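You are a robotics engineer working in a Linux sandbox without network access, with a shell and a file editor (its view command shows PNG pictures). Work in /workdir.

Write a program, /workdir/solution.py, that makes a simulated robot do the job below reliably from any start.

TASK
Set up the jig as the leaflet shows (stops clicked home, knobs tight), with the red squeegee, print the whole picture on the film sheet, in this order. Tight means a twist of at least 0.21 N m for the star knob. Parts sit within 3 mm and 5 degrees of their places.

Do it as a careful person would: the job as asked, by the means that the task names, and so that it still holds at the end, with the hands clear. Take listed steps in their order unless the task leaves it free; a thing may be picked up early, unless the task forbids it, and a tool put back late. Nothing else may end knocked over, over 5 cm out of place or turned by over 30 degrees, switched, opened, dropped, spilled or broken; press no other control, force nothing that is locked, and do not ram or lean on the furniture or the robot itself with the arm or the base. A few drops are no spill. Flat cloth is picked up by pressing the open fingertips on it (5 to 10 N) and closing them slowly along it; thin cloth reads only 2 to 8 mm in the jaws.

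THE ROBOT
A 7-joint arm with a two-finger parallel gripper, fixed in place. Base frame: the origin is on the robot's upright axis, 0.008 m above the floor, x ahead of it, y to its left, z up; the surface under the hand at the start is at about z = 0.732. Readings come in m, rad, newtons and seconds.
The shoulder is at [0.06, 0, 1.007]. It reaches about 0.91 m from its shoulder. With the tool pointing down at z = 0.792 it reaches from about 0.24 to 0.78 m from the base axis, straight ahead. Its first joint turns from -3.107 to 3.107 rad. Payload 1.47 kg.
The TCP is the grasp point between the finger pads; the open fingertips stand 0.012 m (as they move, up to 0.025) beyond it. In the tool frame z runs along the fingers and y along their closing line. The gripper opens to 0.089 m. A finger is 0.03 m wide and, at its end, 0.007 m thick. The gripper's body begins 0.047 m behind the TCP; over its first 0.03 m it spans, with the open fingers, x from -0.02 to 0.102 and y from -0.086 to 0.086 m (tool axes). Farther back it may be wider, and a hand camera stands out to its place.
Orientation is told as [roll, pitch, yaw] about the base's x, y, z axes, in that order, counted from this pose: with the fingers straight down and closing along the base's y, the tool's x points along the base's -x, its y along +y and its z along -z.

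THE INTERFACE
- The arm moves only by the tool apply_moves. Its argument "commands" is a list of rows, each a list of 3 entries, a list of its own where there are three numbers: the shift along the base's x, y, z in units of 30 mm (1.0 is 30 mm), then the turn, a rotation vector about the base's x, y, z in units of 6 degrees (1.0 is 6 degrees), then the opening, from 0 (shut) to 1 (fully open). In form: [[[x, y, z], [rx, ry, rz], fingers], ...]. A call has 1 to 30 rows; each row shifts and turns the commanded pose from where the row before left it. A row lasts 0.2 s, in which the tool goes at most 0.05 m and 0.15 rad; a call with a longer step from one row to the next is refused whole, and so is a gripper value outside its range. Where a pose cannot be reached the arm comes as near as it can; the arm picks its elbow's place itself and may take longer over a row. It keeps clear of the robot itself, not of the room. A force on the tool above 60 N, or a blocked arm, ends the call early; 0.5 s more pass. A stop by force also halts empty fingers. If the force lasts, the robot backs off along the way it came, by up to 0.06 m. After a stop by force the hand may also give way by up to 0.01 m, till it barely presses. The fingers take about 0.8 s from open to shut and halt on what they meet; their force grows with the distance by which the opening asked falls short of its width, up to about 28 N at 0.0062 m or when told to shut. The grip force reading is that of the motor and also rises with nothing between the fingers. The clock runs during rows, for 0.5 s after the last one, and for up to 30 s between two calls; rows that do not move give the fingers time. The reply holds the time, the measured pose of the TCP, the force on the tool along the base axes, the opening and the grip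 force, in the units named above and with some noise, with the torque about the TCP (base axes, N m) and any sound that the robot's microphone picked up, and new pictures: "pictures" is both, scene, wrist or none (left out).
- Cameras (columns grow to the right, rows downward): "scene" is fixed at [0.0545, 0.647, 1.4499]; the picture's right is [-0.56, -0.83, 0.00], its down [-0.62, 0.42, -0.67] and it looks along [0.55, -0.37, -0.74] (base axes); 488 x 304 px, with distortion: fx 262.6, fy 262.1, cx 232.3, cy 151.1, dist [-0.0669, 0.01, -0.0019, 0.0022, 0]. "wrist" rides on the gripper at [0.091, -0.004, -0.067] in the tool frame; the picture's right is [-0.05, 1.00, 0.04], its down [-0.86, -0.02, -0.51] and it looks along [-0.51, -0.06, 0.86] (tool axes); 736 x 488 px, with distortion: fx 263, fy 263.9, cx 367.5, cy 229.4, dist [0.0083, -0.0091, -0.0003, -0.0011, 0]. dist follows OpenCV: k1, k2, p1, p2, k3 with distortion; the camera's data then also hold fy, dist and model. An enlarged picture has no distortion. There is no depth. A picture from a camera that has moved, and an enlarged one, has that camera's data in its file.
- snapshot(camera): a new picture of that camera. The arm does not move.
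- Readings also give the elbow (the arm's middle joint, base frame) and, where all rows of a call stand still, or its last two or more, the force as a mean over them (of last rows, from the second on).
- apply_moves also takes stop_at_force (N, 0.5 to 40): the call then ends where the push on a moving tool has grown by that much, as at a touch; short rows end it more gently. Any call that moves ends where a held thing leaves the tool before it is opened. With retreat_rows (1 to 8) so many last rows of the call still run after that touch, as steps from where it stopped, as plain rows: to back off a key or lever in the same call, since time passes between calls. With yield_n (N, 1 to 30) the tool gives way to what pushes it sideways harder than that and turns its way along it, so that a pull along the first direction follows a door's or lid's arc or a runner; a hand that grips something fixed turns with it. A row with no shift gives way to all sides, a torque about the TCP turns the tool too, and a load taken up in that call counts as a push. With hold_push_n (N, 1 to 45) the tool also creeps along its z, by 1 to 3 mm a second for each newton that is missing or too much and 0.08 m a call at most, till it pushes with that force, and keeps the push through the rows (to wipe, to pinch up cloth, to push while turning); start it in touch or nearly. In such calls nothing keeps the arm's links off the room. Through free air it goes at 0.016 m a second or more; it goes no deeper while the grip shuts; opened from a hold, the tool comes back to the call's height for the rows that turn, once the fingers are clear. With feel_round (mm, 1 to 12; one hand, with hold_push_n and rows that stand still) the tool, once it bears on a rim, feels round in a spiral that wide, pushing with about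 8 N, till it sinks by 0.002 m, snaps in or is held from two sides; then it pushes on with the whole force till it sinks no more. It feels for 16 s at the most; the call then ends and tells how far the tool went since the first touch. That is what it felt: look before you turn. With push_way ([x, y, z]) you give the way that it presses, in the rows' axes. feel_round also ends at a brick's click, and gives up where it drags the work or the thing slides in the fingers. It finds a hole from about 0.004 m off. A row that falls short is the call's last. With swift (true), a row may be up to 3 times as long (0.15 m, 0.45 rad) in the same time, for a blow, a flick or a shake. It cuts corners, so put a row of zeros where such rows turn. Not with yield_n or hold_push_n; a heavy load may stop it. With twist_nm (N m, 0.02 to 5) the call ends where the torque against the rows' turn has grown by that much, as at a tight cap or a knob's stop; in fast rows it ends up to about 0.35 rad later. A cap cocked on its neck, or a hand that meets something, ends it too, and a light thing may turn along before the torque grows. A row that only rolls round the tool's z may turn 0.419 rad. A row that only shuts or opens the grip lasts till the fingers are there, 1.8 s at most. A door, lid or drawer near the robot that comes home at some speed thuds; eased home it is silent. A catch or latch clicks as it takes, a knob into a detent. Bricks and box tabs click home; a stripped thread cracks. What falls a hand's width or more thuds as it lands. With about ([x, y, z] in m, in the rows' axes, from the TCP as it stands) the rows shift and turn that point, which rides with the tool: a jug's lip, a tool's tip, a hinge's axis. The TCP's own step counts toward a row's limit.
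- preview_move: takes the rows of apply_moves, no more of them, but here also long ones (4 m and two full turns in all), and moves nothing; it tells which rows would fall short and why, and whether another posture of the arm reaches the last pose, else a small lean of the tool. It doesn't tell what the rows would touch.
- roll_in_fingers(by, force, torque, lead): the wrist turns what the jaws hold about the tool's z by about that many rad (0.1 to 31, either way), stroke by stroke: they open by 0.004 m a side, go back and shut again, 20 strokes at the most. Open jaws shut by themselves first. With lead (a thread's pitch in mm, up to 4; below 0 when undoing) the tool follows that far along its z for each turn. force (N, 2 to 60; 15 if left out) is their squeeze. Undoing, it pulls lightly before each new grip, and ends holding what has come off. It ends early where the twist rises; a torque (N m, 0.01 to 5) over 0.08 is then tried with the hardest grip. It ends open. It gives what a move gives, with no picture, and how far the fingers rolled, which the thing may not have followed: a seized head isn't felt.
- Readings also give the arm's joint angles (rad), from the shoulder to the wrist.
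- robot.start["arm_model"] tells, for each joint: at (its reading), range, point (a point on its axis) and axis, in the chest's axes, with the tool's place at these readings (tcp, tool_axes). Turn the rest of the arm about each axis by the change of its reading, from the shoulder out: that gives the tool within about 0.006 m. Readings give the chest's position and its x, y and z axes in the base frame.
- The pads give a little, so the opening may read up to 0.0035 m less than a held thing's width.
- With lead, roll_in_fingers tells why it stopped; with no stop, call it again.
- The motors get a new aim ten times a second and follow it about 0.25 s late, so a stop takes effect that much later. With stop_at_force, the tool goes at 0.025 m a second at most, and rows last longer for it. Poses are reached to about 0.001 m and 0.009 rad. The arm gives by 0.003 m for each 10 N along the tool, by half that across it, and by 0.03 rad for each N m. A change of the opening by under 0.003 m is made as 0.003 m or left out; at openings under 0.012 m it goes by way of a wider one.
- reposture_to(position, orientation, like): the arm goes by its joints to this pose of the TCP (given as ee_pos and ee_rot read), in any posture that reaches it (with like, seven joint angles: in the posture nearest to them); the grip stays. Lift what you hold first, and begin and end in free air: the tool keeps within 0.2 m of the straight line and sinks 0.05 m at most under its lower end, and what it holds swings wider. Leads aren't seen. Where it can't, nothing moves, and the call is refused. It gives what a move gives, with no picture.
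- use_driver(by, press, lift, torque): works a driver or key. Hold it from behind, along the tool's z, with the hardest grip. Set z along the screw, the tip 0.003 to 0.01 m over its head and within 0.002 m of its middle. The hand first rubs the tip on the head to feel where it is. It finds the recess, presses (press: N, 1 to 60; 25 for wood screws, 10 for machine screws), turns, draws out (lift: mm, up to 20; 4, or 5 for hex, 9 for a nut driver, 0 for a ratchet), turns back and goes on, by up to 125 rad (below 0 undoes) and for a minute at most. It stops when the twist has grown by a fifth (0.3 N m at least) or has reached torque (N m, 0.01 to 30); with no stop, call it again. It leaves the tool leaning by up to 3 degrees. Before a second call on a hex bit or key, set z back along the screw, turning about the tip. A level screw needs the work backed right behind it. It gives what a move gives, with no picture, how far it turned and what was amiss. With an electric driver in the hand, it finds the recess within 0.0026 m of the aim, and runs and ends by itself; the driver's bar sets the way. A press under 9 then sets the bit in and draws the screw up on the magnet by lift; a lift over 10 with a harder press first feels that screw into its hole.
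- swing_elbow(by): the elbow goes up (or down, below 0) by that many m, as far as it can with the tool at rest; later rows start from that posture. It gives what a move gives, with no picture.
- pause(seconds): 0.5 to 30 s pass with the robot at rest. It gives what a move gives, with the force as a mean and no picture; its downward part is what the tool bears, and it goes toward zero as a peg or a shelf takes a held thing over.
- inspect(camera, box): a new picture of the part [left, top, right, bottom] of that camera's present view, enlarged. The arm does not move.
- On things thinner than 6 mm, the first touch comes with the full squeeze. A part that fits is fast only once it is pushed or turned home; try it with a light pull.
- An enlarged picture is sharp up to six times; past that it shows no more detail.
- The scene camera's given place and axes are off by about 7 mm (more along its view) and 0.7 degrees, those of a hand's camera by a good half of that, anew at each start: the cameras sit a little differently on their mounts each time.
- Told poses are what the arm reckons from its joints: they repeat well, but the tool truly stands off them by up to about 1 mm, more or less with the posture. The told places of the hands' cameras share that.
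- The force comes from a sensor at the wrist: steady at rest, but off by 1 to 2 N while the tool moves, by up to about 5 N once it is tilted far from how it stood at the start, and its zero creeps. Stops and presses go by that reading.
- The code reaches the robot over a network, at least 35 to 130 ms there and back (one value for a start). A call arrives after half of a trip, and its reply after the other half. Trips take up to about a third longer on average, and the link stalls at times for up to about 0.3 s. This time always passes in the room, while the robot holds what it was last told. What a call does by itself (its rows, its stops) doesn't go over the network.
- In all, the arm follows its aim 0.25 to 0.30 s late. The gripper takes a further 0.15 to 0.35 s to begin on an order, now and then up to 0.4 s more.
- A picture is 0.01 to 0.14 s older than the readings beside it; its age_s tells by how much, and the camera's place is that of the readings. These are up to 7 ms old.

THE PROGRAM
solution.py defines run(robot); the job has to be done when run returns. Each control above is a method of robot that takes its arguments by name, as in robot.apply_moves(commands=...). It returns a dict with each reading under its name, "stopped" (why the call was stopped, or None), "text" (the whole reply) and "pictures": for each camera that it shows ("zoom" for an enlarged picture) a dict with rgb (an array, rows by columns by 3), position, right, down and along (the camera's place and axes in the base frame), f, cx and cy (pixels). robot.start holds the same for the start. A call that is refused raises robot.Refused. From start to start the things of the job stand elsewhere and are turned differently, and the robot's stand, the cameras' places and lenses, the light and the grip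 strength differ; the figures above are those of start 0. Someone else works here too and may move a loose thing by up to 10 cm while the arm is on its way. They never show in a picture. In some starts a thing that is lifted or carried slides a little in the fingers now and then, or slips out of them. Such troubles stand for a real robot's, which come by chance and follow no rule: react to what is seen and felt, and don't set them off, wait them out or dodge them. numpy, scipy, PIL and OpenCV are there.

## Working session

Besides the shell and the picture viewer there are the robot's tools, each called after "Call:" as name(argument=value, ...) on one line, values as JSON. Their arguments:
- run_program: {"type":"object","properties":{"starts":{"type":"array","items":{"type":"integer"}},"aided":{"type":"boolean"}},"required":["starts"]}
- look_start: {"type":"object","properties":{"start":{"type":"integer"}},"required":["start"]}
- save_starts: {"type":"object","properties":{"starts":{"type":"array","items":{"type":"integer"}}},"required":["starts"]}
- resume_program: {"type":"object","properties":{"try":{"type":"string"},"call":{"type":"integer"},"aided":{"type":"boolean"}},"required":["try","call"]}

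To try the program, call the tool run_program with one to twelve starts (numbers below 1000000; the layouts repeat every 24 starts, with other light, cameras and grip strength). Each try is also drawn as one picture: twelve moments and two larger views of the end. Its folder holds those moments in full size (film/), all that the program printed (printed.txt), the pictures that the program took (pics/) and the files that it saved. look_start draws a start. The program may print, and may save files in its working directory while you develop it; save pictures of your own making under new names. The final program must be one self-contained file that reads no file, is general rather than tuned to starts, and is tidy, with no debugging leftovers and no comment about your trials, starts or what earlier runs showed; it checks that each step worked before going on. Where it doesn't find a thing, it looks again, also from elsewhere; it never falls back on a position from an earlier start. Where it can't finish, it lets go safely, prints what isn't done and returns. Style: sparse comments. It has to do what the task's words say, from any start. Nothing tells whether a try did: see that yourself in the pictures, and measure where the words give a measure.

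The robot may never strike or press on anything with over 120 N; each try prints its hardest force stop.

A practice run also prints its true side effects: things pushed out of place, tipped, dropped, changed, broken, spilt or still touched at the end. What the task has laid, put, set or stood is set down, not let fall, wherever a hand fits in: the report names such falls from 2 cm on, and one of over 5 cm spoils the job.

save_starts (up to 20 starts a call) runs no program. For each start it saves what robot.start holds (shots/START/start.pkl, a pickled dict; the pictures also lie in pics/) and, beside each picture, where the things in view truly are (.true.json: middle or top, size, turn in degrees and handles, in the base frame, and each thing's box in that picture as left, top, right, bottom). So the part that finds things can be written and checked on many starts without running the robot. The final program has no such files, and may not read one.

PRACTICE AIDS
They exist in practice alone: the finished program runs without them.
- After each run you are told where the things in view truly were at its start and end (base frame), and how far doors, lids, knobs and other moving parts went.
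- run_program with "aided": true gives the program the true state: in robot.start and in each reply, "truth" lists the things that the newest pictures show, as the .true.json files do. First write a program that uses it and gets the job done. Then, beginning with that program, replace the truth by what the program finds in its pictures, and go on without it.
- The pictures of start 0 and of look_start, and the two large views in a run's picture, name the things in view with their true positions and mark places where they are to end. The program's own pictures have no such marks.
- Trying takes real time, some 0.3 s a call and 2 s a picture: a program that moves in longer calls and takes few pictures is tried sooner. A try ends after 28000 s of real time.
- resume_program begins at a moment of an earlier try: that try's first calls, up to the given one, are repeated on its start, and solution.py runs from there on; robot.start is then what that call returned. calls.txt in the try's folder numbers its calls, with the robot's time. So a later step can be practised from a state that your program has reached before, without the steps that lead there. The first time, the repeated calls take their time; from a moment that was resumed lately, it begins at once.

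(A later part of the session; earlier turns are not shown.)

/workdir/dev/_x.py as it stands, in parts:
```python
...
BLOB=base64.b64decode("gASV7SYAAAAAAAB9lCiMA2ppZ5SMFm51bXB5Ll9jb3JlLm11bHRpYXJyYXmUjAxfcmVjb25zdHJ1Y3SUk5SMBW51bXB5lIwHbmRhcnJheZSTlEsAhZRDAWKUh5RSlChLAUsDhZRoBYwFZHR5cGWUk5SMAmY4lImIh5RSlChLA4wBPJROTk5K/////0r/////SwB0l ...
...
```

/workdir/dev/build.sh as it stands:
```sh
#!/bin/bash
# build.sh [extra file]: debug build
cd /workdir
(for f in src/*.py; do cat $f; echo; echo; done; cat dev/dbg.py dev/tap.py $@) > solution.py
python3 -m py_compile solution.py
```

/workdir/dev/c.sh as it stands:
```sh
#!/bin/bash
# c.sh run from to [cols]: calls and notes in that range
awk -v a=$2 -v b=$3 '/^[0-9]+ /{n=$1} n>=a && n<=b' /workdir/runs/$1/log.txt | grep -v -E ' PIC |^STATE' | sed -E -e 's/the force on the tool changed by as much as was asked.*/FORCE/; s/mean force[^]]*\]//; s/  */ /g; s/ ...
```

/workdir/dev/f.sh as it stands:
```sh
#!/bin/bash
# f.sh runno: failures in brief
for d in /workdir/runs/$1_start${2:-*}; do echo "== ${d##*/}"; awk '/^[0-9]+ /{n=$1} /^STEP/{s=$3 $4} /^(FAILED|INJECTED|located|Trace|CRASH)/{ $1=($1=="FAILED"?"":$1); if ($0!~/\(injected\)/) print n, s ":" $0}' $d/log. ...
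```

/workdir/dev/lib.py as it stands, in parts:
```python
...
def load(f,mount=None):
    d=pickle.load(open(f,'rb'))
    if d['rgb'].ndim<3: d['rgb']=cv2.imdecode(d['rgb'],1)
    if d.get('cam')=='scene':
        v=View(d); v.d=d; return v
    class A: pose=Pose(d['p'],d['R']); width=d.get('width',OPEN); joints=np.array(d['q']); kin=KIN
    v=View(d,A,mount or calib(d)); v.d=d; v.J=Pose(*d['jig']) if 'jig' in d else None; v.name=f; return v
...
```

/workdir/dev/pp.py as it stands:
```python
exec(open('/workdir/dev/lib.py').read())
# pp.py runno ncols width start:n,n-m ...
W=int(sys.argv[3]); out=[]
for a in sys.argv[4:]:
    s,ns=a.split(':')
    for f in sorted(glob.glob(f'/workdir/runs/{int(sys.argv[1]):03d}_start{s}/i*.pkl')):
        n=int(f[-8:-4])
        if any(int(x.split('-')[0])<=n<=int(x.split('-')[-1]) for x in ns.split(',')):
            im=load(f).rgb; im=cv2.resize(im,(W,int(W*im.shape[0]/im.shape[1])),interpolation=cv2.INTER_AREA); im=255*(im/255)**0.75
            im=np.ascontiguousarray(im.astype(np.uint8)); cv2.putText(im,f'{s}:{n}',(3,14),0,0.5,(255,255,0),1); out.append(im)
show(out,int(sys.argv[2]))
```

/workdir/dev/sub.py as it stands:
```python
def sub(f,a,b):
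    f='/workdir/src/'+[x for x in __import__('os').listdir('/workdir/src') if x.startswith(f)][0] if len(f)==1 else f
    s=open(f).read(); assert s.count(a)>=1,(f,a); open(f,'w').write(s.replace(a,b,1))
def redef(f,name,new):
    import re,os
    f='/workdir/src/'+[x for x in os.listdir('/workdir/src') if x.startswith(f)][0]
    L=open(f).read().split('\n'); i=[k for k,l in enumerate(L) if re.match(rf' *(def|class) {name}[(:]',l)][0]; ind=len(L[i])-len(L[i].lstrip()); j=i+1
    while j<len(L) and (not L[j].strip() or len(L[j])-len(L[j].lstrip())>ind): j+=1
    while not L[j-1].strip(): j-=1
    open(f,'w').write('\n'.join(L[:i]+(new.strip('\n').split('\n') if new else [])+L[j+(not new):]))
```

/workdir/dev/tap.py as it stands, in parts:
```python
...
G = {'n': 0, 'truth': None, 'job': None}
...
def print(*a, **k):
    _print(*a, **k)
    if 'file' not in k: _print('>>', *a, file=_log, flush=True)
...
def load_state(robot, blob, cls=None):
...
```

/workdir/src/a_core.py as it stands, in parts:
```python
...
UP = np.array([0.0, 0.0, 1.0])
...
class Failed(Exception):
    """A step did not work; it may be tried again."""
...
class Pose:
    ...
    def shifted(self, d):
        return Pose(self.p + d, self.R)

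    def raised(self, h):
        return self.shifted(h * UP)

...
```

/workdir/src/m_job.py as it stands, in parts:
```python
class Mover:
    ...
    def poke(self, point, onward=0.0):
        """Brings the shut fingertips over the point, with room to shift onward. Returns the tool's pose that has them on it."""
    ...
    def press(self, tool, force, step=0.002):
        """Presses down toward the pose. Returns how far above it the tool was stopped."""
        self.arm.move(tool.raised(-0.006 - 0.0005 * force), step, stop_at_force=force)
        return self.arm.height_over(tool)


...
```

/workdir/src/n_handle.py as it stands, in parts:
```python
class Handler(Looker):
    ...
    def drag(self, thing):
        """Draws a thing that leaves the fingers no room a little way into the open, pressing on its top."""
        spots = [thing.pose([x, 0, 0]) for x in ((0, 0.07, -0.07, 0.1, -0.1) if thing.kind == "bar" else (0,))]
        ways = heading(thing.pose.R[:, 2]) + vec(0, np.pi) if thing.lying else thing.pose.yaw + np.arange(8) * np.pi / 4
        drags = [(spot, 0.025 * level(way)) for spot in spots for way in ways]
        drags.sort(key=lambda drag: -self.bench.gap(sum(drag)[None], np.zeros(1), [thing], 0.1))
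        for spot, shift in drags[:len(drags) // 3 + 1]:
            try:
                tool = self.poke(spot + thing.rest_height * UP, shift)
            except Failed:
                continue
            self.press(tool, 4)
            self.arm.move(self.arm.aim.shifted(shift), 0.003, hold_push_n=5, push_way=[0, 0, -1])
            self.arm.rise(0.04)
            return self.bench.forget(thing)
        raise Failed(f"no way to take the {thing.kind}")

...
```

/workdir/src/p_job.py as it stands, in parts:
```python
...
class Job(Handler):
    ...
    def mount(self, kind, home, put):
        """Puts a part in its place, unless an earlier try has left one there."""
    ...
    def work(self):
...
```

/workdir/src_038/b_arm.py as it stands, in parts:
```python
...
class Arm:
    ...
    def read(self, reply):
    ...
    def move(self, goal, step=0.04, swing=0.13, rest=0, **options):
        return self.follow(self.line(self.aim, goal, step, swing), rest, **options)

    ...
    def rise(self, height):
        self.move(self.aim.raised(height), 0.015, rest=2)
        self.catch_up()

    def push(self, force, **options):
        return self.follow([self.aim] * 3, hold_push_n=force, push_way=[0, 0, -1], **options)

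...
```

Call:
run_program(starts=[73,51,52,55], aided=true)

```text
start 73: the program ran to its end; ended at 2685 s after 1324 calls; force stops 0; side effects: none; picture: runs/041_start73/film.png
truly, at the start (base frame, m): teal printing screen middle [0.556, 0.544, 0.762], turned -3.0 degrees; brass spacer middle [0.552, -0.195, 0.763], turned -121.0 degrees; brass spacer middle [0.482, -0.368, 0.763], turned -81.0 degrees; brass spacer middle [0.685, -0.064, 0.763], turned 177.0 degrees; brass spacer middle [0.52, -0.097, 0.763], turned 80.0 degrees; clamp bar middle [0.782, -0.122, 0.754], turned -176.0 degrees; clamp bar middle [0.681, -0.347, 0.754], turned 75.0 degrees; register stop middle [0.447, -0.116, 0.758], turned -34.0 degrees; register stop middle [0.63, -0.118, 0.758], turned 166.0 degrees; register stop middle [0.589, -0.128, 0.758], turned 38.0 degrees; star knob middle [0.626, -0.406, 0.763], turned 105.0 degrees; star knob middle [0.454, -0.181, 0.763], turned -128.0 degrees; star knob middle [0.614, -0.192, 0.763], turned 169.0 degrees; star knob middle [0.679, -0.154, 0.763], turned -23.0 degrees; red squeegee middle [0.734, -0.168, 0.807], turned -88.0 degrees; film sheet middle [0.569, 0.126, 0.768], its own corners [[0.456, 0.206, 0.768], [0.463, 0.036, 0.768], [0.683, 0.045, 0.768], [0.676, 0.215, 0.768]], 100% lying open
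truly, at the end (base frame, m): teal printing screen middle [0.578, 0.127, 0.782], turned -88.0 degrees; clamp bar middle [0.573, 0.253, 0.799], turned -88.0 degrees; clamp bar middle [0.583, -0.001, 0.799], turned -88.0 degrees; register stop middle [0.728, 0.192, 0.778], turned -34.0 degrees; register stop middle [0.733, 0.072, 0.778], turned 65.0 degrees; star knob middle [0.497, -0.004, 0.817], turned 120.0 degrees; star knob middle [0.667, 0.002, 0.817], turned 180.0 degrees; star knob middle [0.487, 0.25, 0.817], turned -153.0 degrees; star knob middle [0.657, 0.256, 0.817], turned -31.0 degrees; red squeegee middle [0.736, -0.168, 0.807], turned -88.0 degrees; film sheet middle [0.569, 0.126, 0.768], its own corners [[0.456, 0.206, 0.768], [0.463, 0.036, 0.768], [0.683, 0.045, 0.768], [0.676, 0.215, 0.768]], 100% lying open; leaflet middle [0.947, 0.172, 0.879], turned -78.0 degrees
The jig is set up and the picture is printed.

start 51: the program ran to its end; ended at 2311 s after 1183 calls; force stops 0; side effects: none; picture: runs/041_start51/film.png
truly, at the start (base frame, m): teal printing screen middle [0.118, 0.649, 0.749], turned 120.0 degrees; brass spacer middle [0.534, 0.103, 0.75], turned -16.0 degrees; brass spacer middle [0.409, 0.151, 0.75], turned 72.0 degrees; brass spacer middle [0.434, 0.076, 0.75], turned -125.0 degrees; brass spacer middle [0.567, 0.258, 0.75], turned -38.0 degrees; clamp bar middle [0.592, 0.046, 0.741], turned -50.0 degrees; clamp bar middle [0.726, 0.01, 0.741], turned 128.0 degrees; register stop middle [0.58, 0.289, 0.744], turned -95.0 degrees; register stop middle [0.557, 0.422, 0.744], turned 68.0 degrees; star knob middle [0.52, 0.321, 0.749], turned -103.0 degrees; star knob middle [0.739,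 0.189, 0.749], turned 104.0 degrees; star knob middle [0.406, 0.203, 0.749], turned 123.0 degrees; star knob middle [0.476, 0.175, 0.749], turned 2.0 degrees; red squeegee middle [0.645, 0.285, 0.793], turned -45.0 degrees; film sheet middle [0.324, 0.387, 0.754], its own corners [[0.186, 0.368, 0.754], [0.308, 0.248, 0.754], [0.462, 0.405, 0.754], [0.341, 0.525, 0.754]], 100% lying open
truly, at the end (base frame, m): teal printing screen middle [0.33, 0.392, 0.769], turned -44.0 degrees; brass spacer middle [0.361, 0.243, 0.768], turned -65.0 degrees; brass spacer middle [0.48, 0.365, 0.768], turned -169.0 degrees; clamp bar middle [0.239, 0.482, 0.785], turned -44.0 degrees; clamp bar middle [0.42, 0.304, 0.786], turned 136.0 degrees; register stop middle [0.48, 0.46, 0.765], turned 143.0 degrees; register stop middle [0.395, 0.544, 0.765], turned -172.0 degrees; star knob middle [0.288, 0.306, 0.772], turned -11.0 degrees; star knob middle [0.48, 0.364, 0.803], turned -16.0 degrees; star knob middle [0.299, 0.542, 0.803], turned 73.0 degrees; star knob middle [0.18, 0.421, 0.803], turned 14.0 degrees; red squeegee middle [0.645, 0.285, 0.793], turned -45.0 degrees; film sheet middle [0.324, 0.387, 0.754], its own corners [[0.186, 0.368, 0.754], [0.308, 0.248, 0.754], [0.462, 0.405, 0.754], [0.341, 0.525, 0.754]], 100% lying open
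Not done (no knob is clearly seen): knob 4, print

start 52: the program ran to its end; ended at 2537 s after 1149 calls; force stops 0; side effects: none; picture: runs/041_start52/film.png
truly, at the start (base frame, m): teal printing screen middle [0.072, 0.71, 0.746], turned -69.0 degrees; brass spacer middle [0.403, 0.147, 0.747], turned 42.0 degrees; brass spacer middle [0.592, 0.461, 0.747], turned -28.0 degrees; brass spacer middle [0.717, 0.233, 0.747], turned 23.0 degrees; clamp bar middle [0.548, 0.184, 0.738], turned -63.0 degrees; clamp bar middle [0.728, 0.146, 0.738], turned -52.0 degrees; register stop middle [0.536, 0.257, 0.741], turned -28.0 degrees; register stop middle [0.605, 0.096, 0.741], turned 102.0 degrees; register stop middle [0.427, 0.308, 0.741], turned 66.0 degrees; star knob middle [0.672, 0.423, 0.746], turned -54.0 degrees; star knob middle [0.652, 0.16, 0.746], turned 128.0 degrees; star knob middle [0.524, 0.38, 0.746], turned -56.0 degrees; star knob middle [0.501, 0.318, 0.746], turned -162.0 degrees; red squeegee middle [0.639, 0.358, 0.79], turned -40.0 degrees; film sheet middle [0.311, 0.435, 0.752], its own corners [[0.175, 0.406, 0.751], [0.305, 0.296, 0.752], [0.447, 0.464, 0.751], [0.317, 0.574, 0.752]], 100% lying open
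truly, at the end (base frame, m): teal printing screen middle [0.316, 0.442, 0.766], turned -40.0 degrees; clamp bar middle [0.22, 0.523, 0.783], turned -40.0 degrees; clamp bar middle [0.413, 0.36, 0.783], turned 140.0 degrees; register stop middle [0.37, 0.597, 0.762], turned -40.0 degrees; register stop middle [0.461, 0.52, 0.762], turned -137.0 degrees; star knob middle [0.468, 0.424, 0.8], turned 106.0 degrees; star knob middle [0.164, 0.458, 0.8], turned -94.0 degrees; star knob middle [0.274, 0.588, 0.8], turned -160.0 degrees; red squeegee middle [0.641, 0.359, 0.79], turned -40.0 degrees; film sheet middle [0.311, 0.435, 0.752], its own corners [[0.175, 0.406, 0.751], [0.305, 0.296, 0.752], [0.447, 0.464, 0.751], [0.317, 0.574, 0.752]], 100% lying open; leaflet middle [0.595, 0.711, 0.87], turned -47.0 degrees
The jig is set up and the picture is printed.

start 55: the program ran to its end; ended at 2147 s after 1215 calls; force stops 0; side effects: none; picture: runs/041_start55/film.png
truly, at the start (base frame, m): teal printing screen middle [0.198, 0.696, 0.745], turned 118.0 degrees; brass spacer middle [0.646, 0.14, 0.746], turned -58.0 degrees; brass spacer middle [0.685, 0.385, 0.746], turned 111.0 degrees; brass spacer middle [0.532, 0.076, 0.746], turned 137.0 degrees; brass spacer middle [0.537, 0.275, 0.746], turned -93.0 degrees; clamp bar middle [0.663, 0.049, 0.737], turned -35.0 degrees; clamp bar middle [0.79, 0.061, 0.737], turned -45.0 degrees; register stop middle [0.444, 0.092, 0.74], turned -156.0 degrees; register stop middle [0.582, 0.09, 0.74], turned -81.0 degrees; register stop middle [0.207, 0.311, 0.74], turned 143.0 degrees; star knob middle [0.574, 0.308, 0.745], turned 96.0 degrees; star knob middle [0.56, 0.172, 0.745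], turned 79.0 degrees; star knob middle [0.814, 0.27, 0.745], turned 111.0 degrees; star knob middle [0.464, 0.186, 0.745], turned 106.0 degrees; red squeegee middle [0.692, 0.273, 0.789], turned -44.0 degrees; film sheet middle [0.37, 0.372, 0.75], its own corners [[0.233, 0.352, 0.75], [0.355, 0.234, 0.75], [0.508, 0.392, 0.75], [0.386, 0.51, 0.75]], 100% lying open
truly, at the end (base frame, m): teal printing screen middle [0.376, 0.378, 0.765], turned -44.0 degrees; brass spacer middle [0.527, 0.35, 0.764], turned -102.0 degrees; brass spacer middle [0.343, 0.528, 0.764], turned 142.0 degrees; brass spacer middle [0.226, 0.406, 0.764], turned 94.0 degrees; brass spacer middle [0.408, 0.229, 0.764], turned 159.0 degrees; clamp bar middle [0.323, 0.463, 0.782], turned -38.0 degrees; clamp bar middle [0.58, 0.048, 0.737], turned -107.0 degrees; register stop middle [0.287, 0.464, 0.761], turned 149.0 degrees; register stop middle [0.526, 0.446, 0.761], turned -123.0 degrees; register stop middle [0.44, 0.53, 0.761], turned 108.0 degrees; star knob middle [0.574, 0.308, 0.745], turned 96.0 degrees; star knob middle [0.563, 0.164, 0.745], turned 55.0 degrees; star knob middle [0.814, 0.27, 0.745], turned 111.0 degrees; star knob middle [0.464, 0.186, 0.745], turned 106.0 degrees; red squeegee middle [0.692, 0.273, 0.789], turned -44.0 degrees; film sheet middle [0.37, 0.372, 0.75], its own corners [[0.233, 0.352, 0.75], [0.355, 0.234, 0.75], [0.508, 0.392, 0.75], [0.386, 0.51, 0.75]], 100% lying open
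Not done (no way to take the bar): bar 1, bar 2, screen at its stops, knob 1, knob 2, knob 3, knob 4, print
```

```bash
cd /workdir && dev/f.sh 041
```

```text
== 041_start51
64 stop1:INJ (+2) | 302 screen:INJ | 328 screen:located screen 1.0 6 [ 43. 311. 4.] [-0.02 0.05 1. ]  [-0.3 -0.2 -0.7] tilt 3 | 365 spacer1:INJ (+2) | 560 bar1:INJ | 586 bar1:located bar 0.94 6 [ -14. -367. -12.] [ 0. -0.02 1. ]  [-0. 0.1 -0.9] tilt 0 | 601 bar1:INJ | 627 bar1:located bar 0.9 6 [ 48. -20. 23.] [-0.12 -0.06 0.99]  [0.5 0.2 0. ] tilt 7 | 725 knob2:INJ | 852 knob4: no knob is clearly seen (+9)
== 041_start52
62 stop1:INJ (+2) | 255 stop2: the stop did not click home (+5) | 388 stop3: the stop did not click home (+4) | 480 screen:INJ | 506 screen:located screen 1.0 6 [ 66. 173. 42.] [ 0. -0.43 0.9 ]  [ 0.1 -0.6 0.1] tilt 25 | 586 spacer3:INJ (+1) | 696 bar1:INJ | 722 bar1:located bar 0.93 6 [ 32. -55. 25.] [-0.11 0.18 0.98]  [ 0.2 -0.8 -1.3] tilt 10 | 758 bar2:INJ | 784 bar2:located bar 0.99 6 [ 0. -396. -13.] [ 0. -0.05 1. ] | 822 knob1:INJ | 966 knob4:INJ (+1) | 1089 print:located squeegee 0.79 6 [ 145. -299. 40.] [0.16 0. 0.99]  [ 2. -0.6 -1.1] tilt 97 | 1100 print: no clear way (+1)
== 041_start55
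62 stop1:INJ (+2) | 304 spacer1:INJ (+1) | 354 spacer1: the fingers missed the spacer | 374 spacer1:INJ | 574 bar1:INJ | 600 bar1:located bar 0.83 6 [39. 43. 23.] [-0.12 -0.16 0.98]  [ 1.1 -1.3 -0.5] tilt 7 | 614 bar1:INJ | 640 bar1:located bar 0.84 6 [22. 81. 32.] [-0. 0.21 0.98]  [ 1.1 -0.5 0.3] tilt 0 | 654 bar1: the fingers missed the bar | 734 bar1: no way to take the bar (+6)
== 041_start73
64 stop1:INJ (+2) | 332 spacer1:INJ (+1) | 404 spacer2:INJ | 446 spacer2: SLIP | 589 bar2:INJ | 615 bar2:located bar 0.96 6 [ -41. -229. -13.] [ 0.01 -0.04 1. ]  [-0.4 -0.1 -1.2] tilt 180 | 653 knob1:INJ (+2) | 1010 print:located squeegee 0.5 6 [ 167. -301. 45.] [-0.4 0. 0.92]  [-21.1 -0.3 -5.7] tilt 97 | 1028 print:located squeegee 0.13 6 [ 175. -323. 40.] [-0.59 -0.05 0.81]  [-29.5 21.2 -1.4] tilt 97 | 1049 print:located squeegee 0.23 6 [ 165. -262. 43.] [-0.35 0.01 0.94]  [-19.6 -39.6 -3.9] tilt 97 | 1070 print:located squeegee 0.1 6 [ 173. -337. 47.] [-0.54 0. 0.84]  [-27.7 35.6 -8. ] tilt 97 | 1088 print:located squeegee 0.33 6 [ 162. -302. 43.] [-0.29 -0. 0.96]  [-16.5 -0.2 -3.5] tilt 97 | 1109 print:located squeegee 0.32 6 [ 167. -302. 45.] [-0.41 -0. 0.91]  [-21.9 -0.1 -6. ] tilt 97 | 1130 print:located squeegee 0.35 6 [ 144. -301. 40.] [ 0.16 -0. 0.99]  [ 1.8 -0.4 -1.1] tilt 97 | 1159 print: no squeegee is clearly seen | 1202 print:located squeegee 0.12 6 [ 176. -271. 51.] [-0.59 -0.36 0.73]  [-30.4 -30.8 -12. ] tilt 97 | 1223 print:located squeegee 0.33 6 [ 164. -319. 43.] [-0.34 -0. 0.94]  [-18.6 16.9 -4.2] tilt 97 | 1244 print:located squeegee 0.54 6 [ 145. -301. 39.] [ 0.14 -0.02 0.99]  [ 1. -0.6 -0.2] tilt 97 | 1286 print: the squeegee did not go on
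```

```bash
cd /workdir && dev/c.sh 041_start52 130 480 200 | grep -E "fit_stop/press|^[0-9]+ [0-9]+s press|stop pressed|FAILED|STEP" | cut -c1-170 | head -70
```

```text
FAILED fit_stop the arm did not arrive (the held thing left the tool (injected))
199 341s press n16 stop_at=15 p [153.7 60.1 46.5] F [-0.6 -0.2 0.9] w0.0 g22.0 stopped in row 15: FORCE
stop pressed 0.0012 []
200 344s press n12 stop_at=30 p [154.5 60.1 46.6] F [-0.6 -0. 2.9] w0.0 g22.2 stopped in row 12: FORCE
stop pressed 0.0013 []
201 348s press n14 stop_at=40 p [154.1 60.3 45.3] F [-1. 0.2 3.1] w0.0 g21.7 heard: snap stopped in row 14: FORCE
stop pressed 1.0987e-07 ['heard: snap']
STEP 2 stop 2
251 429s press n16 stop_at=15 p [153.8 -59.9 46.4] F [-0.3 -0.1 0.7] w0.0 g22.5 stopped in row 16: FORCE
stop pressed 0.0011 []
252 432s press n12 stop_at=30 p [153.8 -60.1 46.3] F [-0.9 -0.1 2.5] w0.0 g22.2 stopped in row 12: FORCE
stop pressed 0.0010 []
253 436s press n14 stop_at=40 p [154. -60.3 46.6] F [-0.6 -0.1 3.4] w0.0 g22.1 stopped in row 14: FORCE
stop pressed 0.0013 []
254 438s press n7 stop_at=40 p [155.8 -59.9 46.1] F [-16.1 -0.8 39.2] w0.0 g22.3
stop pressed 0.0008 []
FAILED fit_stop the stop did not click home
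267 455s press n16 stop_at=15 p [153.8 -59.5 46.5] F [-0.4 -0. 1.] w0.0 g21.9 stopped in row 15: FORCE
stop pressed 0.0012 []
268 458s press n12 stop_at=30 p [153.7 -59.6 46.5] F [-1.2 -0.3 2.9] w0.0 g22.2 stopped in row 12: FORCE
stop pressed 0.0012 []
269 462s press n14 stop_at=40 p [154.8 -59.7 45.8] F [-16.3 0.2 37.2] w0.0 g22.0
stop pressed 0.0005 []
270 463s press n1 stop_at=40 p [154.9 -59.6 45.8] F [-16.4 0.3 37.1] w0.0 g22.1 
stop pressed 0.0005 []
FAILED fit_stop the stop did not click home
283 480s press n16 stop_at=15 p [153.8 -59.6 46.4] F [-0.1 0.2 0.5] w0.0 g22.1 stopped in row 15: FORCE
stop pressed 0.0011 []
284 484s press n12 stop_at=30 p [153.6 -59.6 46.4] F [-1.3 -0. 2.8] w0.0 g21.8 stopped in row 12: FORCE
stop pressed 0.0011 []
285 487s press n14 stop_at=40 p [154.2 -59.5 46.3] F [-1.2 -0.1 3.5] w0.0 g21.3 stopped in row 14: FORCE
stop pressed 0.0010 []
286 489s press n7 stop_at=40 p [155.1 -59.2 45.9] F [-15.7 -0.3 38.6] w0.0 g20.9
stop pressed 0.0006 []
FAILED fit_stop the stop did not click home
299 507s press n16 stop_at=15 p [153.7 -59.8 46.6] F [-0.8 0.3 0.9] w0.0 g22.4 stopped in row 15: FORCE
stop pressed 0.0013 []
300 510s press n12 stop_at=30 p [153.6 -59.8 46.6] F [-1.1 0.2 2.6] w0.0 g22.5 stopped in row 12: FORCE
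stop pressed 0.0013 []
301 513s press n14 stop_at=40 p [155.4 -59.9 46.7] F [0.1 -0.1 0.9] w0.0 g21.9 stopped in row 14: FORCE
stop pressed 0.0014 []
302 515s press n7 stop_at=40 p [155.5 -60. 46.1] F [-13.4 -0.2 38.] w0.0 g22.0
stop pressed 0.0008 []
FAILED fit_stop the stop did not click home
315 533s press n16 stop_at=15 p [154. -60.1 46.6] F [-0.2 0.1 0.8] w0.0 g21.8 stopped in row 15: FORCE
stop pressed 0.0013 []
316 536s press n12 stop_at=30 p [154. -60. 46.5] F [0. 0.1 1.9] w0.0 g22.0 stopped in row 12: FORCE
stop pressed 0.0012 []
317 540s press n14 stop_at=40 p [155.1 -59.7 45.9] F [-15.4 -0.2 36.9] w0.0 g21.4
stop pressed 0.0006 []
318 540s press n1 stop_at=40 p [155.1 -59.7 45.9] F [-15.5 -0.1 36.9] w0.0 g21.6 
stop pressed 0.0006 []
FAILED fit_stop the stop did not click home
331 558s press n16 stop_at=15 p [154. -59.7 46.5] F [-0.3 0. 0.8] w0.0 g21.9 stopped in row 15: FORCE
stop pressed 0.0012 []
332 561s press n12 stop_at=30 p [154.1 -59.5 46.4] F [0.3 0.3 2.1] w0.0 g22.4 stopped in row 12: FORCE
stop pressed 0.0011 []
333 565s press n14 stop_at=40 p [155.2 -59.6 45.9] F [-14.9 0.3 37.] w0.0 g22.2
stop pressed 0.0006 []
334 565s press n1 stop_at=40 p [155.2 -59.6 45.9] F [-15.1 0.5 37.1] w0.0 g21.8 
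stop pressed 0.0006 []
FAILED fit_stop the stop did not click home
347 583s press n16 stop_at=15 p [154. -60.3 46.5] F [-0.3 0. 0.9] w0.0 g22.0 stopped in row 15: FORCE
stop pressed 0.0012 []
348 586s press n12 stop_at=30 p [154.2 -60. 46.4] F [-1. 0.1 2.6] w0.0 g22.2 stopped in row 12: FORCE
stop pressed 0.0011 []
349 590s press n14 stop_at=40 p [153.9 -60.3 45.2] F [-2.4 -0.2 4.] w0.0 g21.7 heard: snap stopped in row 14: FORCE
stop pressed -9.9890e-05 ['heard: snap']
STEP 3 stop 3
384 648s press n16 stop_at=15 p [0.7 123.2 46.5] F [-0.3 -0.3 1.2] w0.0 g22.3 stopped in row 14: FORCE
```

```bash
cd /workdir && python3 - <<'E'
exec(open('dev/sub.py').read())
redef('p','fit_stop','''
    def fit_stop(self, home):
        def clicked():
            return any("snap" in sound for sound in self.arm.heard)

        stop = self.mount("stop", home, self.put_round)
        stop.fixed = abs(self.press(self.poke(home.p + stop.rest_height * UP), 15)) < 0.003
        for force in (25, 35, 45, 45):
            if stop.fixed and not clicked():
                self.arm.push(force)
        self.arm.rise(0.06)
        if not stop.fixed or not clicked():
            raise Failed("the stop did not click home")
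''')
E
cat dev/mk.py; grep STATE runs/041_start52/log.txt | head -5; cat > /tmp/body.py <<'E'
def _run(robot):
    w=load_state(robot,BLOB); G['from']=2
    w.put_screen=lambda *a: 1/0
    w.work()
E
python3 dev/mk.py 041_start52 s2 /tmp/body.py
```

```text
import sys,base64
# mk.py run state body.py -> dev/_x.py
b=open(f'/workdir/runs/{sys.argv[1]}/{sys.argv[2]}.state','rb').read()
open('/workdir/dev/_x.py','w').write(f'import base64\nWork=Job\nBLOB=base64.b64decode("{base64.b64encode(b).decode()}")\n'+open(sys.argv[3]).read()+'''
def run(robot):
    try: _run(robot)
    except Exception: log(traceback.format_exc()); print('CRASH', traceback.format_exc()[-400:])
''')
import os; os.system('/workdir/dev/build.sh dev/_x.py'); os.system(f'grep "STATE {sys.argv[2]} " /workdir/runs/{sys.argv[1]}/log.txt')
STATE s1 after call 48
STATE s2 after call 202
STATE s3 after call 350
STATE s4 after call 468
STATE s5 after call 531
STATE s2 after call 202
```

Call:
resume_program(try="041_start52", call=202, aided=true)

```text
start 52: the program ran to its end; ended at 647 s after 213 calls; force stops 0; side effects: none; picture: runs/042_start52/film.png
truly, at the start (base frame, m): teal printing screen middle [0.072, 0.71, 0.746], turned -69.0 degrees; brass spacer middle [0.403, 0.147, 0.747], turned 42.0 degrees; brass spacer middle [0.592, 0.461, 0.747], turned -28.0 degrees; brass spacer middle [0.717, 0.233, 0.747], turned 23.0 degrees; clamp bar middle [0.548, 0.184, 0.738], turned -63.0 degrees; clamp bar middle [0.728, 0.146, 0.738], turned -52.0 degrees; register stop middle [0.536, 0.257, 0.741], turned -28.0 degrees; register stop middle [0.605, 0.096, 0.741], turned 102.0 degrees; register stop middle [0.427, 0.308, 0.741], turned 66.0 degrees; star knob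 middle [0.672, 0.423, 0.746], turned -54.0 degrees; star knob middle [0.652, 0.16, 0.746], turned 128.0 degrees; star knob middle [0.524, 0.38, 0.746], turned -56.0 degrees; star knob middle [0.501, 0.318, 0.746], turned -162.0 degrees; red squeegee middle [0.639, 0.358, 0.79], turned -40.0 degrees; film sheet middle [0.311, 0.435, 0.752], its own corners [[0.175, 0.406, 0.751], [0.305, 0.296, 0.752], [0.447, 0.464, 0.751], [0.317, 0.574, 0.752]], 100% lying open
truly, at the end (base frame, m): teal printing screen middle [0.072, 0.71, 0.746], turned -69.0 degrees; brass spacer middle [0.403, 0.147, 0.747], turned 42.0 degrees; brass spacer middle [0.592, 0.461, 0.747], turned -27.0 degrees; brass spacer middle [0.702, 0.382, 0.747], turned -81.0 degrees; clamp bar middle [0.548, 0.184, 0.738], turned -63.0 degrees; clamp bar middle [0.728, 0.146, 0.738], turned -52.0 degrees; register stop middle [0.37, 0.597, 0.762], turned -40.0 degrees; register stop middle [0.605, 0.096, 0.741], turned 102.0 degrees; register stop middle [0.461, 0.519, 0.763], turned -120.0 degrees; star knob middle [0.672, 0.423, 0.746], turned -54.0 degrees; star knob middle [0.652, 0.16, 0.746], turned 128.0 degrees; star knob middle [0.524, 0.38, 0.746], turned -56.0 degrees; star knob middle [0.501, 0.324, 0.746], turned -169.0 degrees; red squeegee middle [0.639, 0.358, 0.79], turned -40.0 degrees; film sheet middle [0.311, 0.435, 0.752], its own corners [[0.175, 0.406, 0.751], [0.305, 0.296, 0.752], [0.447, 0.464, 0.751], [0.317, 0.574, 0.752]], 100% lying open; leaflet middle [0.595, 0.711, 0.87], turned -47.0 degrees
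Not done (the stop did not click home): stop 2, stop 3, screen, spacer 1, spacer 2, spacer 3, spacer 4, bar 1, bar 2, screen at its stops, knob 1, knob 2, knob 3, knob 4, print
```

```bash
cd /workdir && dev/c.sh 042_start52 130 480 200 | grep -E "^[0-9]+ [0-9]+s (press|push|rise)|stop pressed|FAILED|STEP" | cut -c1-200 | head -70; python3 dev/pp.py 041 3 480 51:727,731,732 55:655,656 73:1160,1161 52:1101,1102
```

```text
251 428s press n16 stop_at=15 p [153.9 -59.9 46.4] F [-0.4 -0. 0.6] w0.0 g22.1 stopped in row 15: FORCE
252 429s push n3 hold_pu=25 p [154.2 -59.8 46.1] F [-11.6 -0.7 22.4] w0.0 g21.8 
253 430s push n3 hold_pu=35 p [155.1 -60. 45.8] F [-18. -1. 35.2] w0.0 g22.1 
254 432s push n3 hold_pu=45 p [155.1 -60. 45.7] F [-24.9 -1.4 45.6] w0.0 g22.1 
255 433s push n3 hold_pu=45 p [155.2 -60.1 45.7] F [-24. -1.3 44.3] w0.0 g22.1 
256 435s rise n7 p [152.9 -60.4 74.6] F [0.2 -0.1 -0.4] w0.0 g22.8 
FAILED fit_stop the stop did not click home
260 437s rise n6 p [153. -60.4 134.7] F [0.2 0.1 -0.1] w0.0 g22.7 
268 451s press n16 stop_at=15 p [153.8 -60.1 46.6] F [-0.5 -0.2 0.5] w0.0 g22.1 stopped in row 15: FORCE
269 452s push n3 hold_pu=25 p [154.1 -60. 46.4] F [-11.6 -0.8 22.9] w0.0 g22.1 
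270 453s push n3 hold_pu=35 p [154.8 -59.9 46.1] F [-18. -1.2 35.2] w0.0 g22.3 
271 454s push n3 hold_pu=45 p [154.8 -60. 46.] F [-24.8 -1.5 45.8] w0.0 g22.1 
272 456s push n3 hold_pu=45 p [154.9 -60.1 46.] F [-23.9 -1.5 44.5] w0.0 g22.6 
273 458s rise n7 p [153.1 -59.9 74.3] F [0. 0. -0.2] w0.0 g22.6 
FAILED fit_stop the stop did not click home
277 460s rise n6 p [152.6 -60.3 134.7] F [-0. -0.3 -0.2] w0.0 g22.4 
285 474s press n16 stop_at=15 p [153.8 -59.7 46.5] F [-0.4 -0.1 0.6] w0.0 g22.0 stopped in row 15: FORCE
286 475s push n3 hold_pu=25 p [154.1 -59.6 46.3] F [-11.5 -0.6 22.9] w0.0 g22.7 
287 476s push n3 hold_pu=35 p [154.9 -59.9 45.8] F [-17.4 -1. 34.] w0.0 g22.4 
288 477s push n3 hold_pu=45 p [154.9 -59.9 45.7] F [-24.9 -1.3 45.9] w0.0 g22.0 
289 478s push n3 hold_pu=45 p [154.9 -59.9 45.7] F [-24. -1.2 44.5] w0.0 g22.0 
290 480s rise n7 p [152.6 -60. 74.9] F [0. 0.1 -0.1] w0.0 g22.1 
FAILED fit_stop the stop did not click home
294 483s rise n7 p [153. -60. 134.7] F [0.1 0.3 -0.4] w0.0 g22.2 
302 497s press n16 stop_at=15 p [153.9 -59.7 46.7] F [-0.6 0. 0.8] w0.0 g21.7 stopped in row 15: FORCE
303 498s push n3 hold_pu=25 p [154.2 -59.5 46.4] F [-11.5 -0.4 22.8] w0.0 g22.7 
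304 499s push n3 hold_pu=35 p [154.7 -59.7 46.2] F [-17.6 0.1 35.1] w0.0 g22.1 
305 500s push n3 hold_pu=45 p [154.7 -59.7 46.1] F [-23.5 -0.2 44.1] w0.0 g22.4 
306 502s push n3 hold_pu=45 p [154.7 -59.7 46.1] F [-23.7 -0.3 44.4] w0.0 g22.3 
307 504s rise n7 p [152.8 -59.6 74.5] F [0. 0.1 -0.2] w0.0 g20.3 
FAILED fit_stop the stop did not click home
311 506s rise n6 p [153.2 -59.8 135.1] F [-0.2 -0.1 -0.3] w0.0 g20.1 
319 520s press n16 stop_at=15 p [154.1 -59.9 46.8] F [-0.1 0. 0.4] w0.0 g21.7 stopped in row 15: FORCE
320 521s push n3 hold_pu=25 p [154.4 -59.8 46.5] F [-11.2 -0.4 22.5] w0.0 g21.9 
321 522s push n3 hold_pu=35 p [155. -59.8 46.] F [-17.6 -0.9 34.8] w0.0 g22.1 
322 523s push n3 hold_pu=45 p [155.1 -59.8 46.1] F [-24.5 -1.2 45.6] w0.0 g22.2 
323 524s push n3 hold_pu=45 p [155.1 -59.8 45.9] F [-23.5 -1.1 44.] w0.0 g21.7 
324 526s rise n7 p [152.9 -59.9 75.3] F [0.1 0.1 -0.4] w0.0 g20.3 
FAILED fit_stop the stop did not click home
328 529s rise n7 p [153. -60. 135.] F [0.1 -0. -0.5] w0.0 g20.6 
336 543s press n16 stop_at=15 p [153.3 -60.1 46.6] F [0.2 0.1 0.5] w0.0 g22.2 stopped in row 15: FORCE
337 544s push n3 hold_pu=25 p [154.1 -60.2 46.3] F [-11.5 -0.5 22.7] w0.0 g22.0 
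338 545s push n3 hold_pu=35 p [154.8 -60. 46.] F [-17.1 -0.8 33.9] w0.0 g22.4 
339 546s push n3 hold_pu=45 p [154.9 -60.1 45.9] F [-24.7 -1.2 45.9] w0.0 g22.0 
340 548s push n3 hold_pu=45 p [154.9 -60.1 45.9] F [-23.7 -1.2 44.5] w0.0 g21.4 
341 550s rise n7 p [152.7 -60. 74.6] F [0. 0.1 -0.4] w0.0 g21.5 
FAILED fit_stop the stop did not click home
345 552s rise n6 p [152.6 -60.2 134.7] F [-0. 0.5 -0.3] w0.0 g21.5 
353 566s press n16 stop_at=15 p [153.5 -59.8 46.5] F [-0.8 0.3 0.9] w0.0 g21.8 stopped in row 15: FORCE
354 567s push n3 hold_pu=25 p [154.2 -59.8 46.3] F [-11.6 -0.2 22.5] w0.0 g21.9 
355 568s push n3 hold_pu=35 p [154.6 -59.9 46.1] F [-18.2 -0.7 35.1] w0.0 g22.3 
356 569s push n3 hold_pu=45 p [154.6 -59.9 46.] F [-24.7 -1. 45.5] w0.0 g21.8 
357 571s push n3 hold_pu=45 p [154.6 -59.9 46.] F [-23.9 -1. 44.1] w0.0 g21.9 
358 573s rise n7 p [152.9 -60.2 74.7] F [0.1 0.1 -0.1] w0.0 g22.7 
FAILED fit_stop the stop did not click home
362 576s rise n7 p [153.1 -60.4 134.6] F [0.1 0.2 -0.5] w0.0 g22.7 
370 589s press n16 stop_at=15 p [153. -59.7 46.5] F [-0.2 0.4 0.9] w0.0 g21.9 stopped in row 15: FORCE
371 590s push n3 hold_pu=25 p [154.2 -59.7 46.4] F [-11.5 -0.3 23.2] w0.0 g22.7 
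372 591s push n3 hold_pu=35 p [154.7 -59.7 46.2] F [-17. -0.8 34.1] w0.0 g21.7 
373 592s push n3 hold_pu=45 p [154.7 -59.9 46.] F [-23.7 -1.2 44.7] w0.0 g21.9 
374 594s push n3 hold_pu=45 p [154.8 -60.1 46.] F [-23.6 -1.4 44.8] w0.0 g21.7 
375 596s rise n7 p [152.9 -60.1 74.4] F [0.3 0.1 -0.2] w0.0 g20.1 
FAILED fit_stop the stop did not click home
379 598s rise n6 p [153.3 -60.2 134.2] F [0.1 0.5 -0.1] w0.0 g20.5 
387 612s press n16 stop_at=15 p [153.6 -60.3 46.5] F [-0.4 -0. 0.9] w0.0 g22.3 stopped in row 15: FORCE
388 613s push n3 hold_pu=25 p [154. -60.2 46.2] F [-11.3 -0.4 22.8] w0.0 g22.3 
389 614s push n3 hold_pu=35 p [154.6 -60.4 46.1] F [-16.8 -0.9 34.] w0.0 g22.3 
390 616s push n3 hold_pu=45 p [154.7 -60.6 46.] F [-23.4 -1.3 44.4] w0.0 g21.8 
391 617s push n3 hold_pu=45 p [154.8 -60.7 46.] F [-23.6 -1.2 44.6] w0.0 g22.5 
392 619s rise n7 p [152.7 -59.8 74.9] F [0.1 0.2 -0.1] w0.0 g20.3 
```

View /workdir/v/a.png

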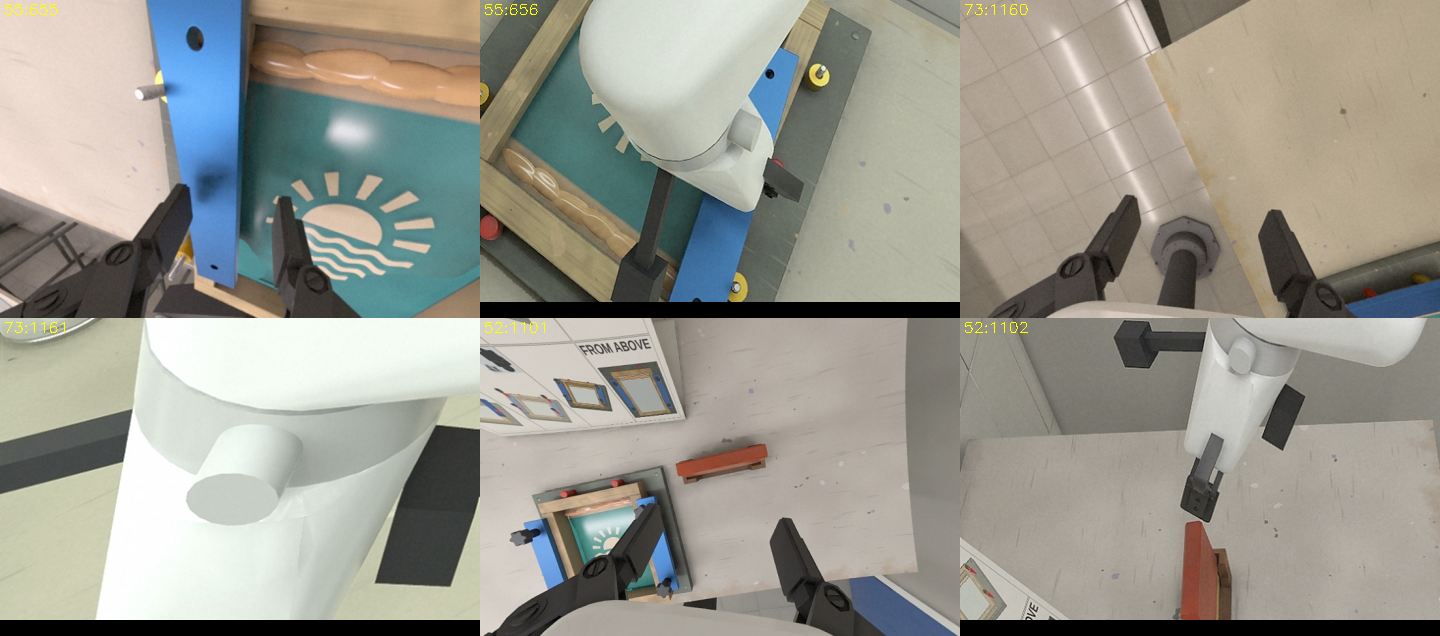

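```bash
cd /workdir && python3 - <<'E'
exec(open('dev/sub.py').read())
redef('b','push','''
    def push(self, force, aside=0.0, **options):
        return self.move(self.aim.shifted(aside), 0.003, rest=2, hold_push_n=force, push_way=[0, 0, -1], **options)
''')
redef('p','fit_stop','''
    def fit_stop(self, home):
        def clicked():
            return any("snap" in sound for sound in arm.heard)

        arm, stop = self.arm, self.mount("stop", home, self.put_round)
        stop.fixed = abs(self.press(self.poke(home.p + stop.rest_height * UP), 15)) < 0.003
        for force in (20, 25, 30, 35, 40, 45, 45, 45):
            if stop.fixed and not clicked():
                arm.push(force, 0.0004 * arm.force * (1, 1, 0))  # Giving way sideways keeps the push straight.
        arm.rise(0.06)
        if not stop.fixed or not clicked():
            raise Failed("the stop did not click home")
''')
sub('n','''            self.arm.move(self.arm.aim.shifted(shift), 0.003, hold_push_n=5, push_way=[0, 0, -1])
''','''            self.arm.push(5, shift)
''')
E
python3 dev/mk.py 041_start52 s2 /tmp/body.py
```

```text
STATE s2 after call 202
```

Call:
resume_program(try="041_start52", call=202, aided=true)

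```text
start 52: the program ran to its end; ended at 499 s after 96 calls; force stops 0; side effects: none; picture: runs/043_start52/film.png
truly, at the start (base frame, m): teal printing screen middle [0.072, 0.71, 0.746], turned -69.0 degrees; brass spacer middle [0.403, 0.147, 0.747], turned 42.0 degrees; brass spacer middle [0.592, 0.461, 0.747], turned -28.0 degrees; brass spacer middle [0.717, 0.233, 0.747], turned 23.0 degrees; clamp bar middle [0.548, 0.184, 0.738], turned -63.0 degrees; clamp bar middle [0.728, 0.146, 0.738], turned -52.0 degrees; register stop middle [0.536, 0.257, 0.741], turned -28.0 degrees; register stop middle [0.605, 0.096, 0.741], turned 102.0 degrees; register stop middle [0.427, 0.308, 0.741], turned 66.0 degrees; star knob middle [0.672, 0.423, 0.746], turned -54.0 degrees; star knob middle [0.652, 0.16, 0.746], turned 128.0 degrees; star knob middle [0.524, 0.38, 0.746], turned -56.0 degrees; star knob middle [0.501, 0.318, 0.746], turned -162.0 degrees; red squeegee middle [0.639, 0.358, 0.79], turned -40.0 degrees; film sheet middle [0.311, 0.435, 0.752], its own corners [[0.175, 0.406, 0.751], [0.305, 0.296, 0.752], [0.447, 0.464, 0.751], [0.317, 0.574, 0.752]], 100% lying open
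truly, at the end (base frame, m): teal printing screen middle [0.072, 0.71, 0.746], turned -69.0 degrees; brass spacer middle [0.403, 0.147, 0.747], turned 42.0 degrees; brass spacer middle [0.592, 0.461, 0.747], turned -27.0 degrees; clamp bar middle [0.548, 0.184, 0.738], turned -63.0 degrees; clamp bar middle [0.728, 0.146, 0.738], turned -52.0 degrees; register stop middle [0.222, 0.521, 0.762], turned 168.0 degrees; star knob middle [0.672, 0.423, 0.746], turned -54.0 degrees; star knob middle [0.652, 0.16, 0.746], turned 128.0 degrees; star knob middle [0.524, 0.38, 0.746], turned -56.0 degrees; star knob middle [0.501, 0.324, 0.746], turned -169.0 degrees; red squeegee middle [0.639, 0.358, 0.79], turned -40.0 degrees; film sheet middle [0.311, 0.435, 0.752], its own corners [[0.175, 0.406, 0.751], [0.305, 0.296, 0.752], [0.447, 0.464, 0.751], [0.317, 0.574, 0.752]], 100% lying open; leaflet middle [0.595, 0.711, 0.87], turned -47.0 degrees
CRASH ork()
    ~~~~~~^^
  File "solution.py", line 2041, in work
    why = self.attempt(step, args())
  File "solution.py", line 2022, in attempt
    step(*args)
    ~~~~^^^^^^^
  File "solution.py", line 1884, in mount
    put(kind, home)
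    ~~~^^^^^^^^^^^^
  File "solution.py", line 2149, in <lambda>
    w.put_screen=lambda *a: 1/0
                            ~^~
ZeroDivisionError: division by zero
```

```bash
cd /workdir && R=$(ls runs | tail -1); echo $R; dev/c.sh $R 130 480 200 | grep -E "^[0-9]+ [0-9]+s (press|push|rise)|stop pressed|FAILED|STEP" | cut -c1-200 | head -30
```

```text
043_start52
251 427s press n16 stop_at=15 p [153.6 -60.1 46.4] F [0.6 -0.2 -0.2] w0.0 g22.7 stopped in row 15: FORCE
252 428s push n3 hold_pu=20 p [153.9 -60.2 46.2] F [-9.6 -0.8 19.7] w0.0 g22.3 
253 430s push n4 hold_pu=25 p [153.5 -60.3 46.] F [-7.4 0.1 24.7] w0.0 g21.6 
254 431s push n3 hold_pu=30 p [153.1 -60.3 45.9] F [-5.3 -0.3 29.2] w0.0 g22.1 
255 432s push n3 hold_pu=35 p [152.9 -60.4 45.9] F [-5.1 -0.4 34.] w0.0 g22.1 
256 433s push n3 hold_pu=40 p [152.7 -60.3 45.8] F [-4.5 -0.8 38.6] w0.0 g22.0 
257 435s push n3 hold_pu=45 p [152.4 -60.2 44.9] F [-6.4 -0.8 43.8] w0.0 g22.2 heard: snap
258 437s rise n7 p [140.6 -60.9 67.6] F [0.2 0.2 -0.5] w0.0 g22.9 
STEP 3 stop 3
291 490s press n16 stop_at=15 p [0.7 123.4 46.5] F [-0.5 -0.5 0.9] w0.0 g21.8 stopped in row 14: FORCE
292 491s push n3 hold_pu=20 p [0.8 123.5 46.2] F [-8.1 -3.2 20.5] w0.0 g21.8 
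293 492s push n4 hold_pu=25 p [0.5 123.4 46.1] F [-5.4 -2.6 25.] w0.0 g21.9 
294 494s push n3 hold_pu=30 p [0.3 123.3 46.] F [-4.6 -2. 28.5] w0.0 g22.1 
295 495s push n3 hold_pu=35 p [0.1 123.3 45.9] F [-4.7 -2. 35.1] w0.0 g21.9 
296 496s push n3 hold_pu=40 p [-0.1 123.2 45.9] F [-5. -1.8 39.1] w0.0 g22.3 
297 497s push n3 hold_pu=45 p [-0.6 122.9 44.9] F [-3.9 -0.9 42.7] w0.0 g21.9 heard: snap
298 499s rise n7 p [-11.8 118.3 74.5] F [0. 0.1 -0.4] w0.0 g20.5 
STEP 4 screen
```

```bash
cd /workdir && python3 - <<'E'
exec(open('dev/sub.py').read())
redef('p','fit_stop','''
    def fit_stop(self, home):
        def clicked():
            return any("snap" in sound for sound in arm.heard)

        arm, stop = self.arm, self.mount("stop", home, self.put_round)
        tool = self.poke(home.p + stop.rest_height * UP)
        stop.fixed = abs(self.press(tool, 15)) < 0.003
        for force in (20, 25, 30, 35, 40, 45, 45):
            if stop.fixed and not clicked():
                arm.push(force, 0.0004 * arm.force * (1, 1, 0))  # Giving way sideways keeps the push straight.
        if stop.fixed and not clicked():
            arm.move(arm.aim.raised(-0.006), 0.002)
        arm.move(tool.raised(0.04), 0.01)
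        arm.rise(0.03)
        if not stop.fixed or not clicked():
            raise Failed("the stop did not click home")
''')
E
cat > /tmp/t.py <<'E'
import glob,pickle,sys,numpy as np
for d in sorted(glob.glob('runs/03[5-8]_*')+glob.glob('runs/04[01]_*')):
    last=None; o=[]
    for f in sorted(glob.glob(d+'/i*.pkl')):
        T=[t for t in pickle.load(open(f,'rb'))['truth'] if 'squeegee' in t['name']]
        if T:
            t=T[0]; k=(t['tilt'],)
            if last is None or abs(k[0]-last[0])>1: o.append((prev if last else 0,int(f[-8:-4]),t['tilt'])); last=k
            prev=int(f[-8:-4])
    if len(o)>1: print(d[5:],o)
E
python3 /tmp/t.py
```

```text
035_start14 [(0, 3, 90), (539, 546, 92), (696, 703, 90)]
035_start18 [(0, 3, 90), (599, 606, 88), (617, 624, 90), (718, 722, 88), (723, 729, 93), (729, 736, 90)]
037_start10 [(0, 3, 90), (628, 630, 87), (638, 645, 90), (669, 676, 85), (718, 724, 87), (733, 739, 90)]
037_start3 [(0, 3, 90), (632, 640, 94), (640, 648, 90)]
038_start12 [(0, 3, 90), (626, 630, 88), (631, 637, 90)]
038_start13 [(0, 3, 90), (495, 504, 87)]
041_start52 [(0, 3, 90), (755, 801, 97), (1120, 1126, 89), (1133, 1141, 99), (1141, 1149, 97)]
041_start73 [(0, 3, 90), (586, 592, 97), (1259, 1265, 90), (1275, 1283, 98), (1316, 1324, 96)]
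```

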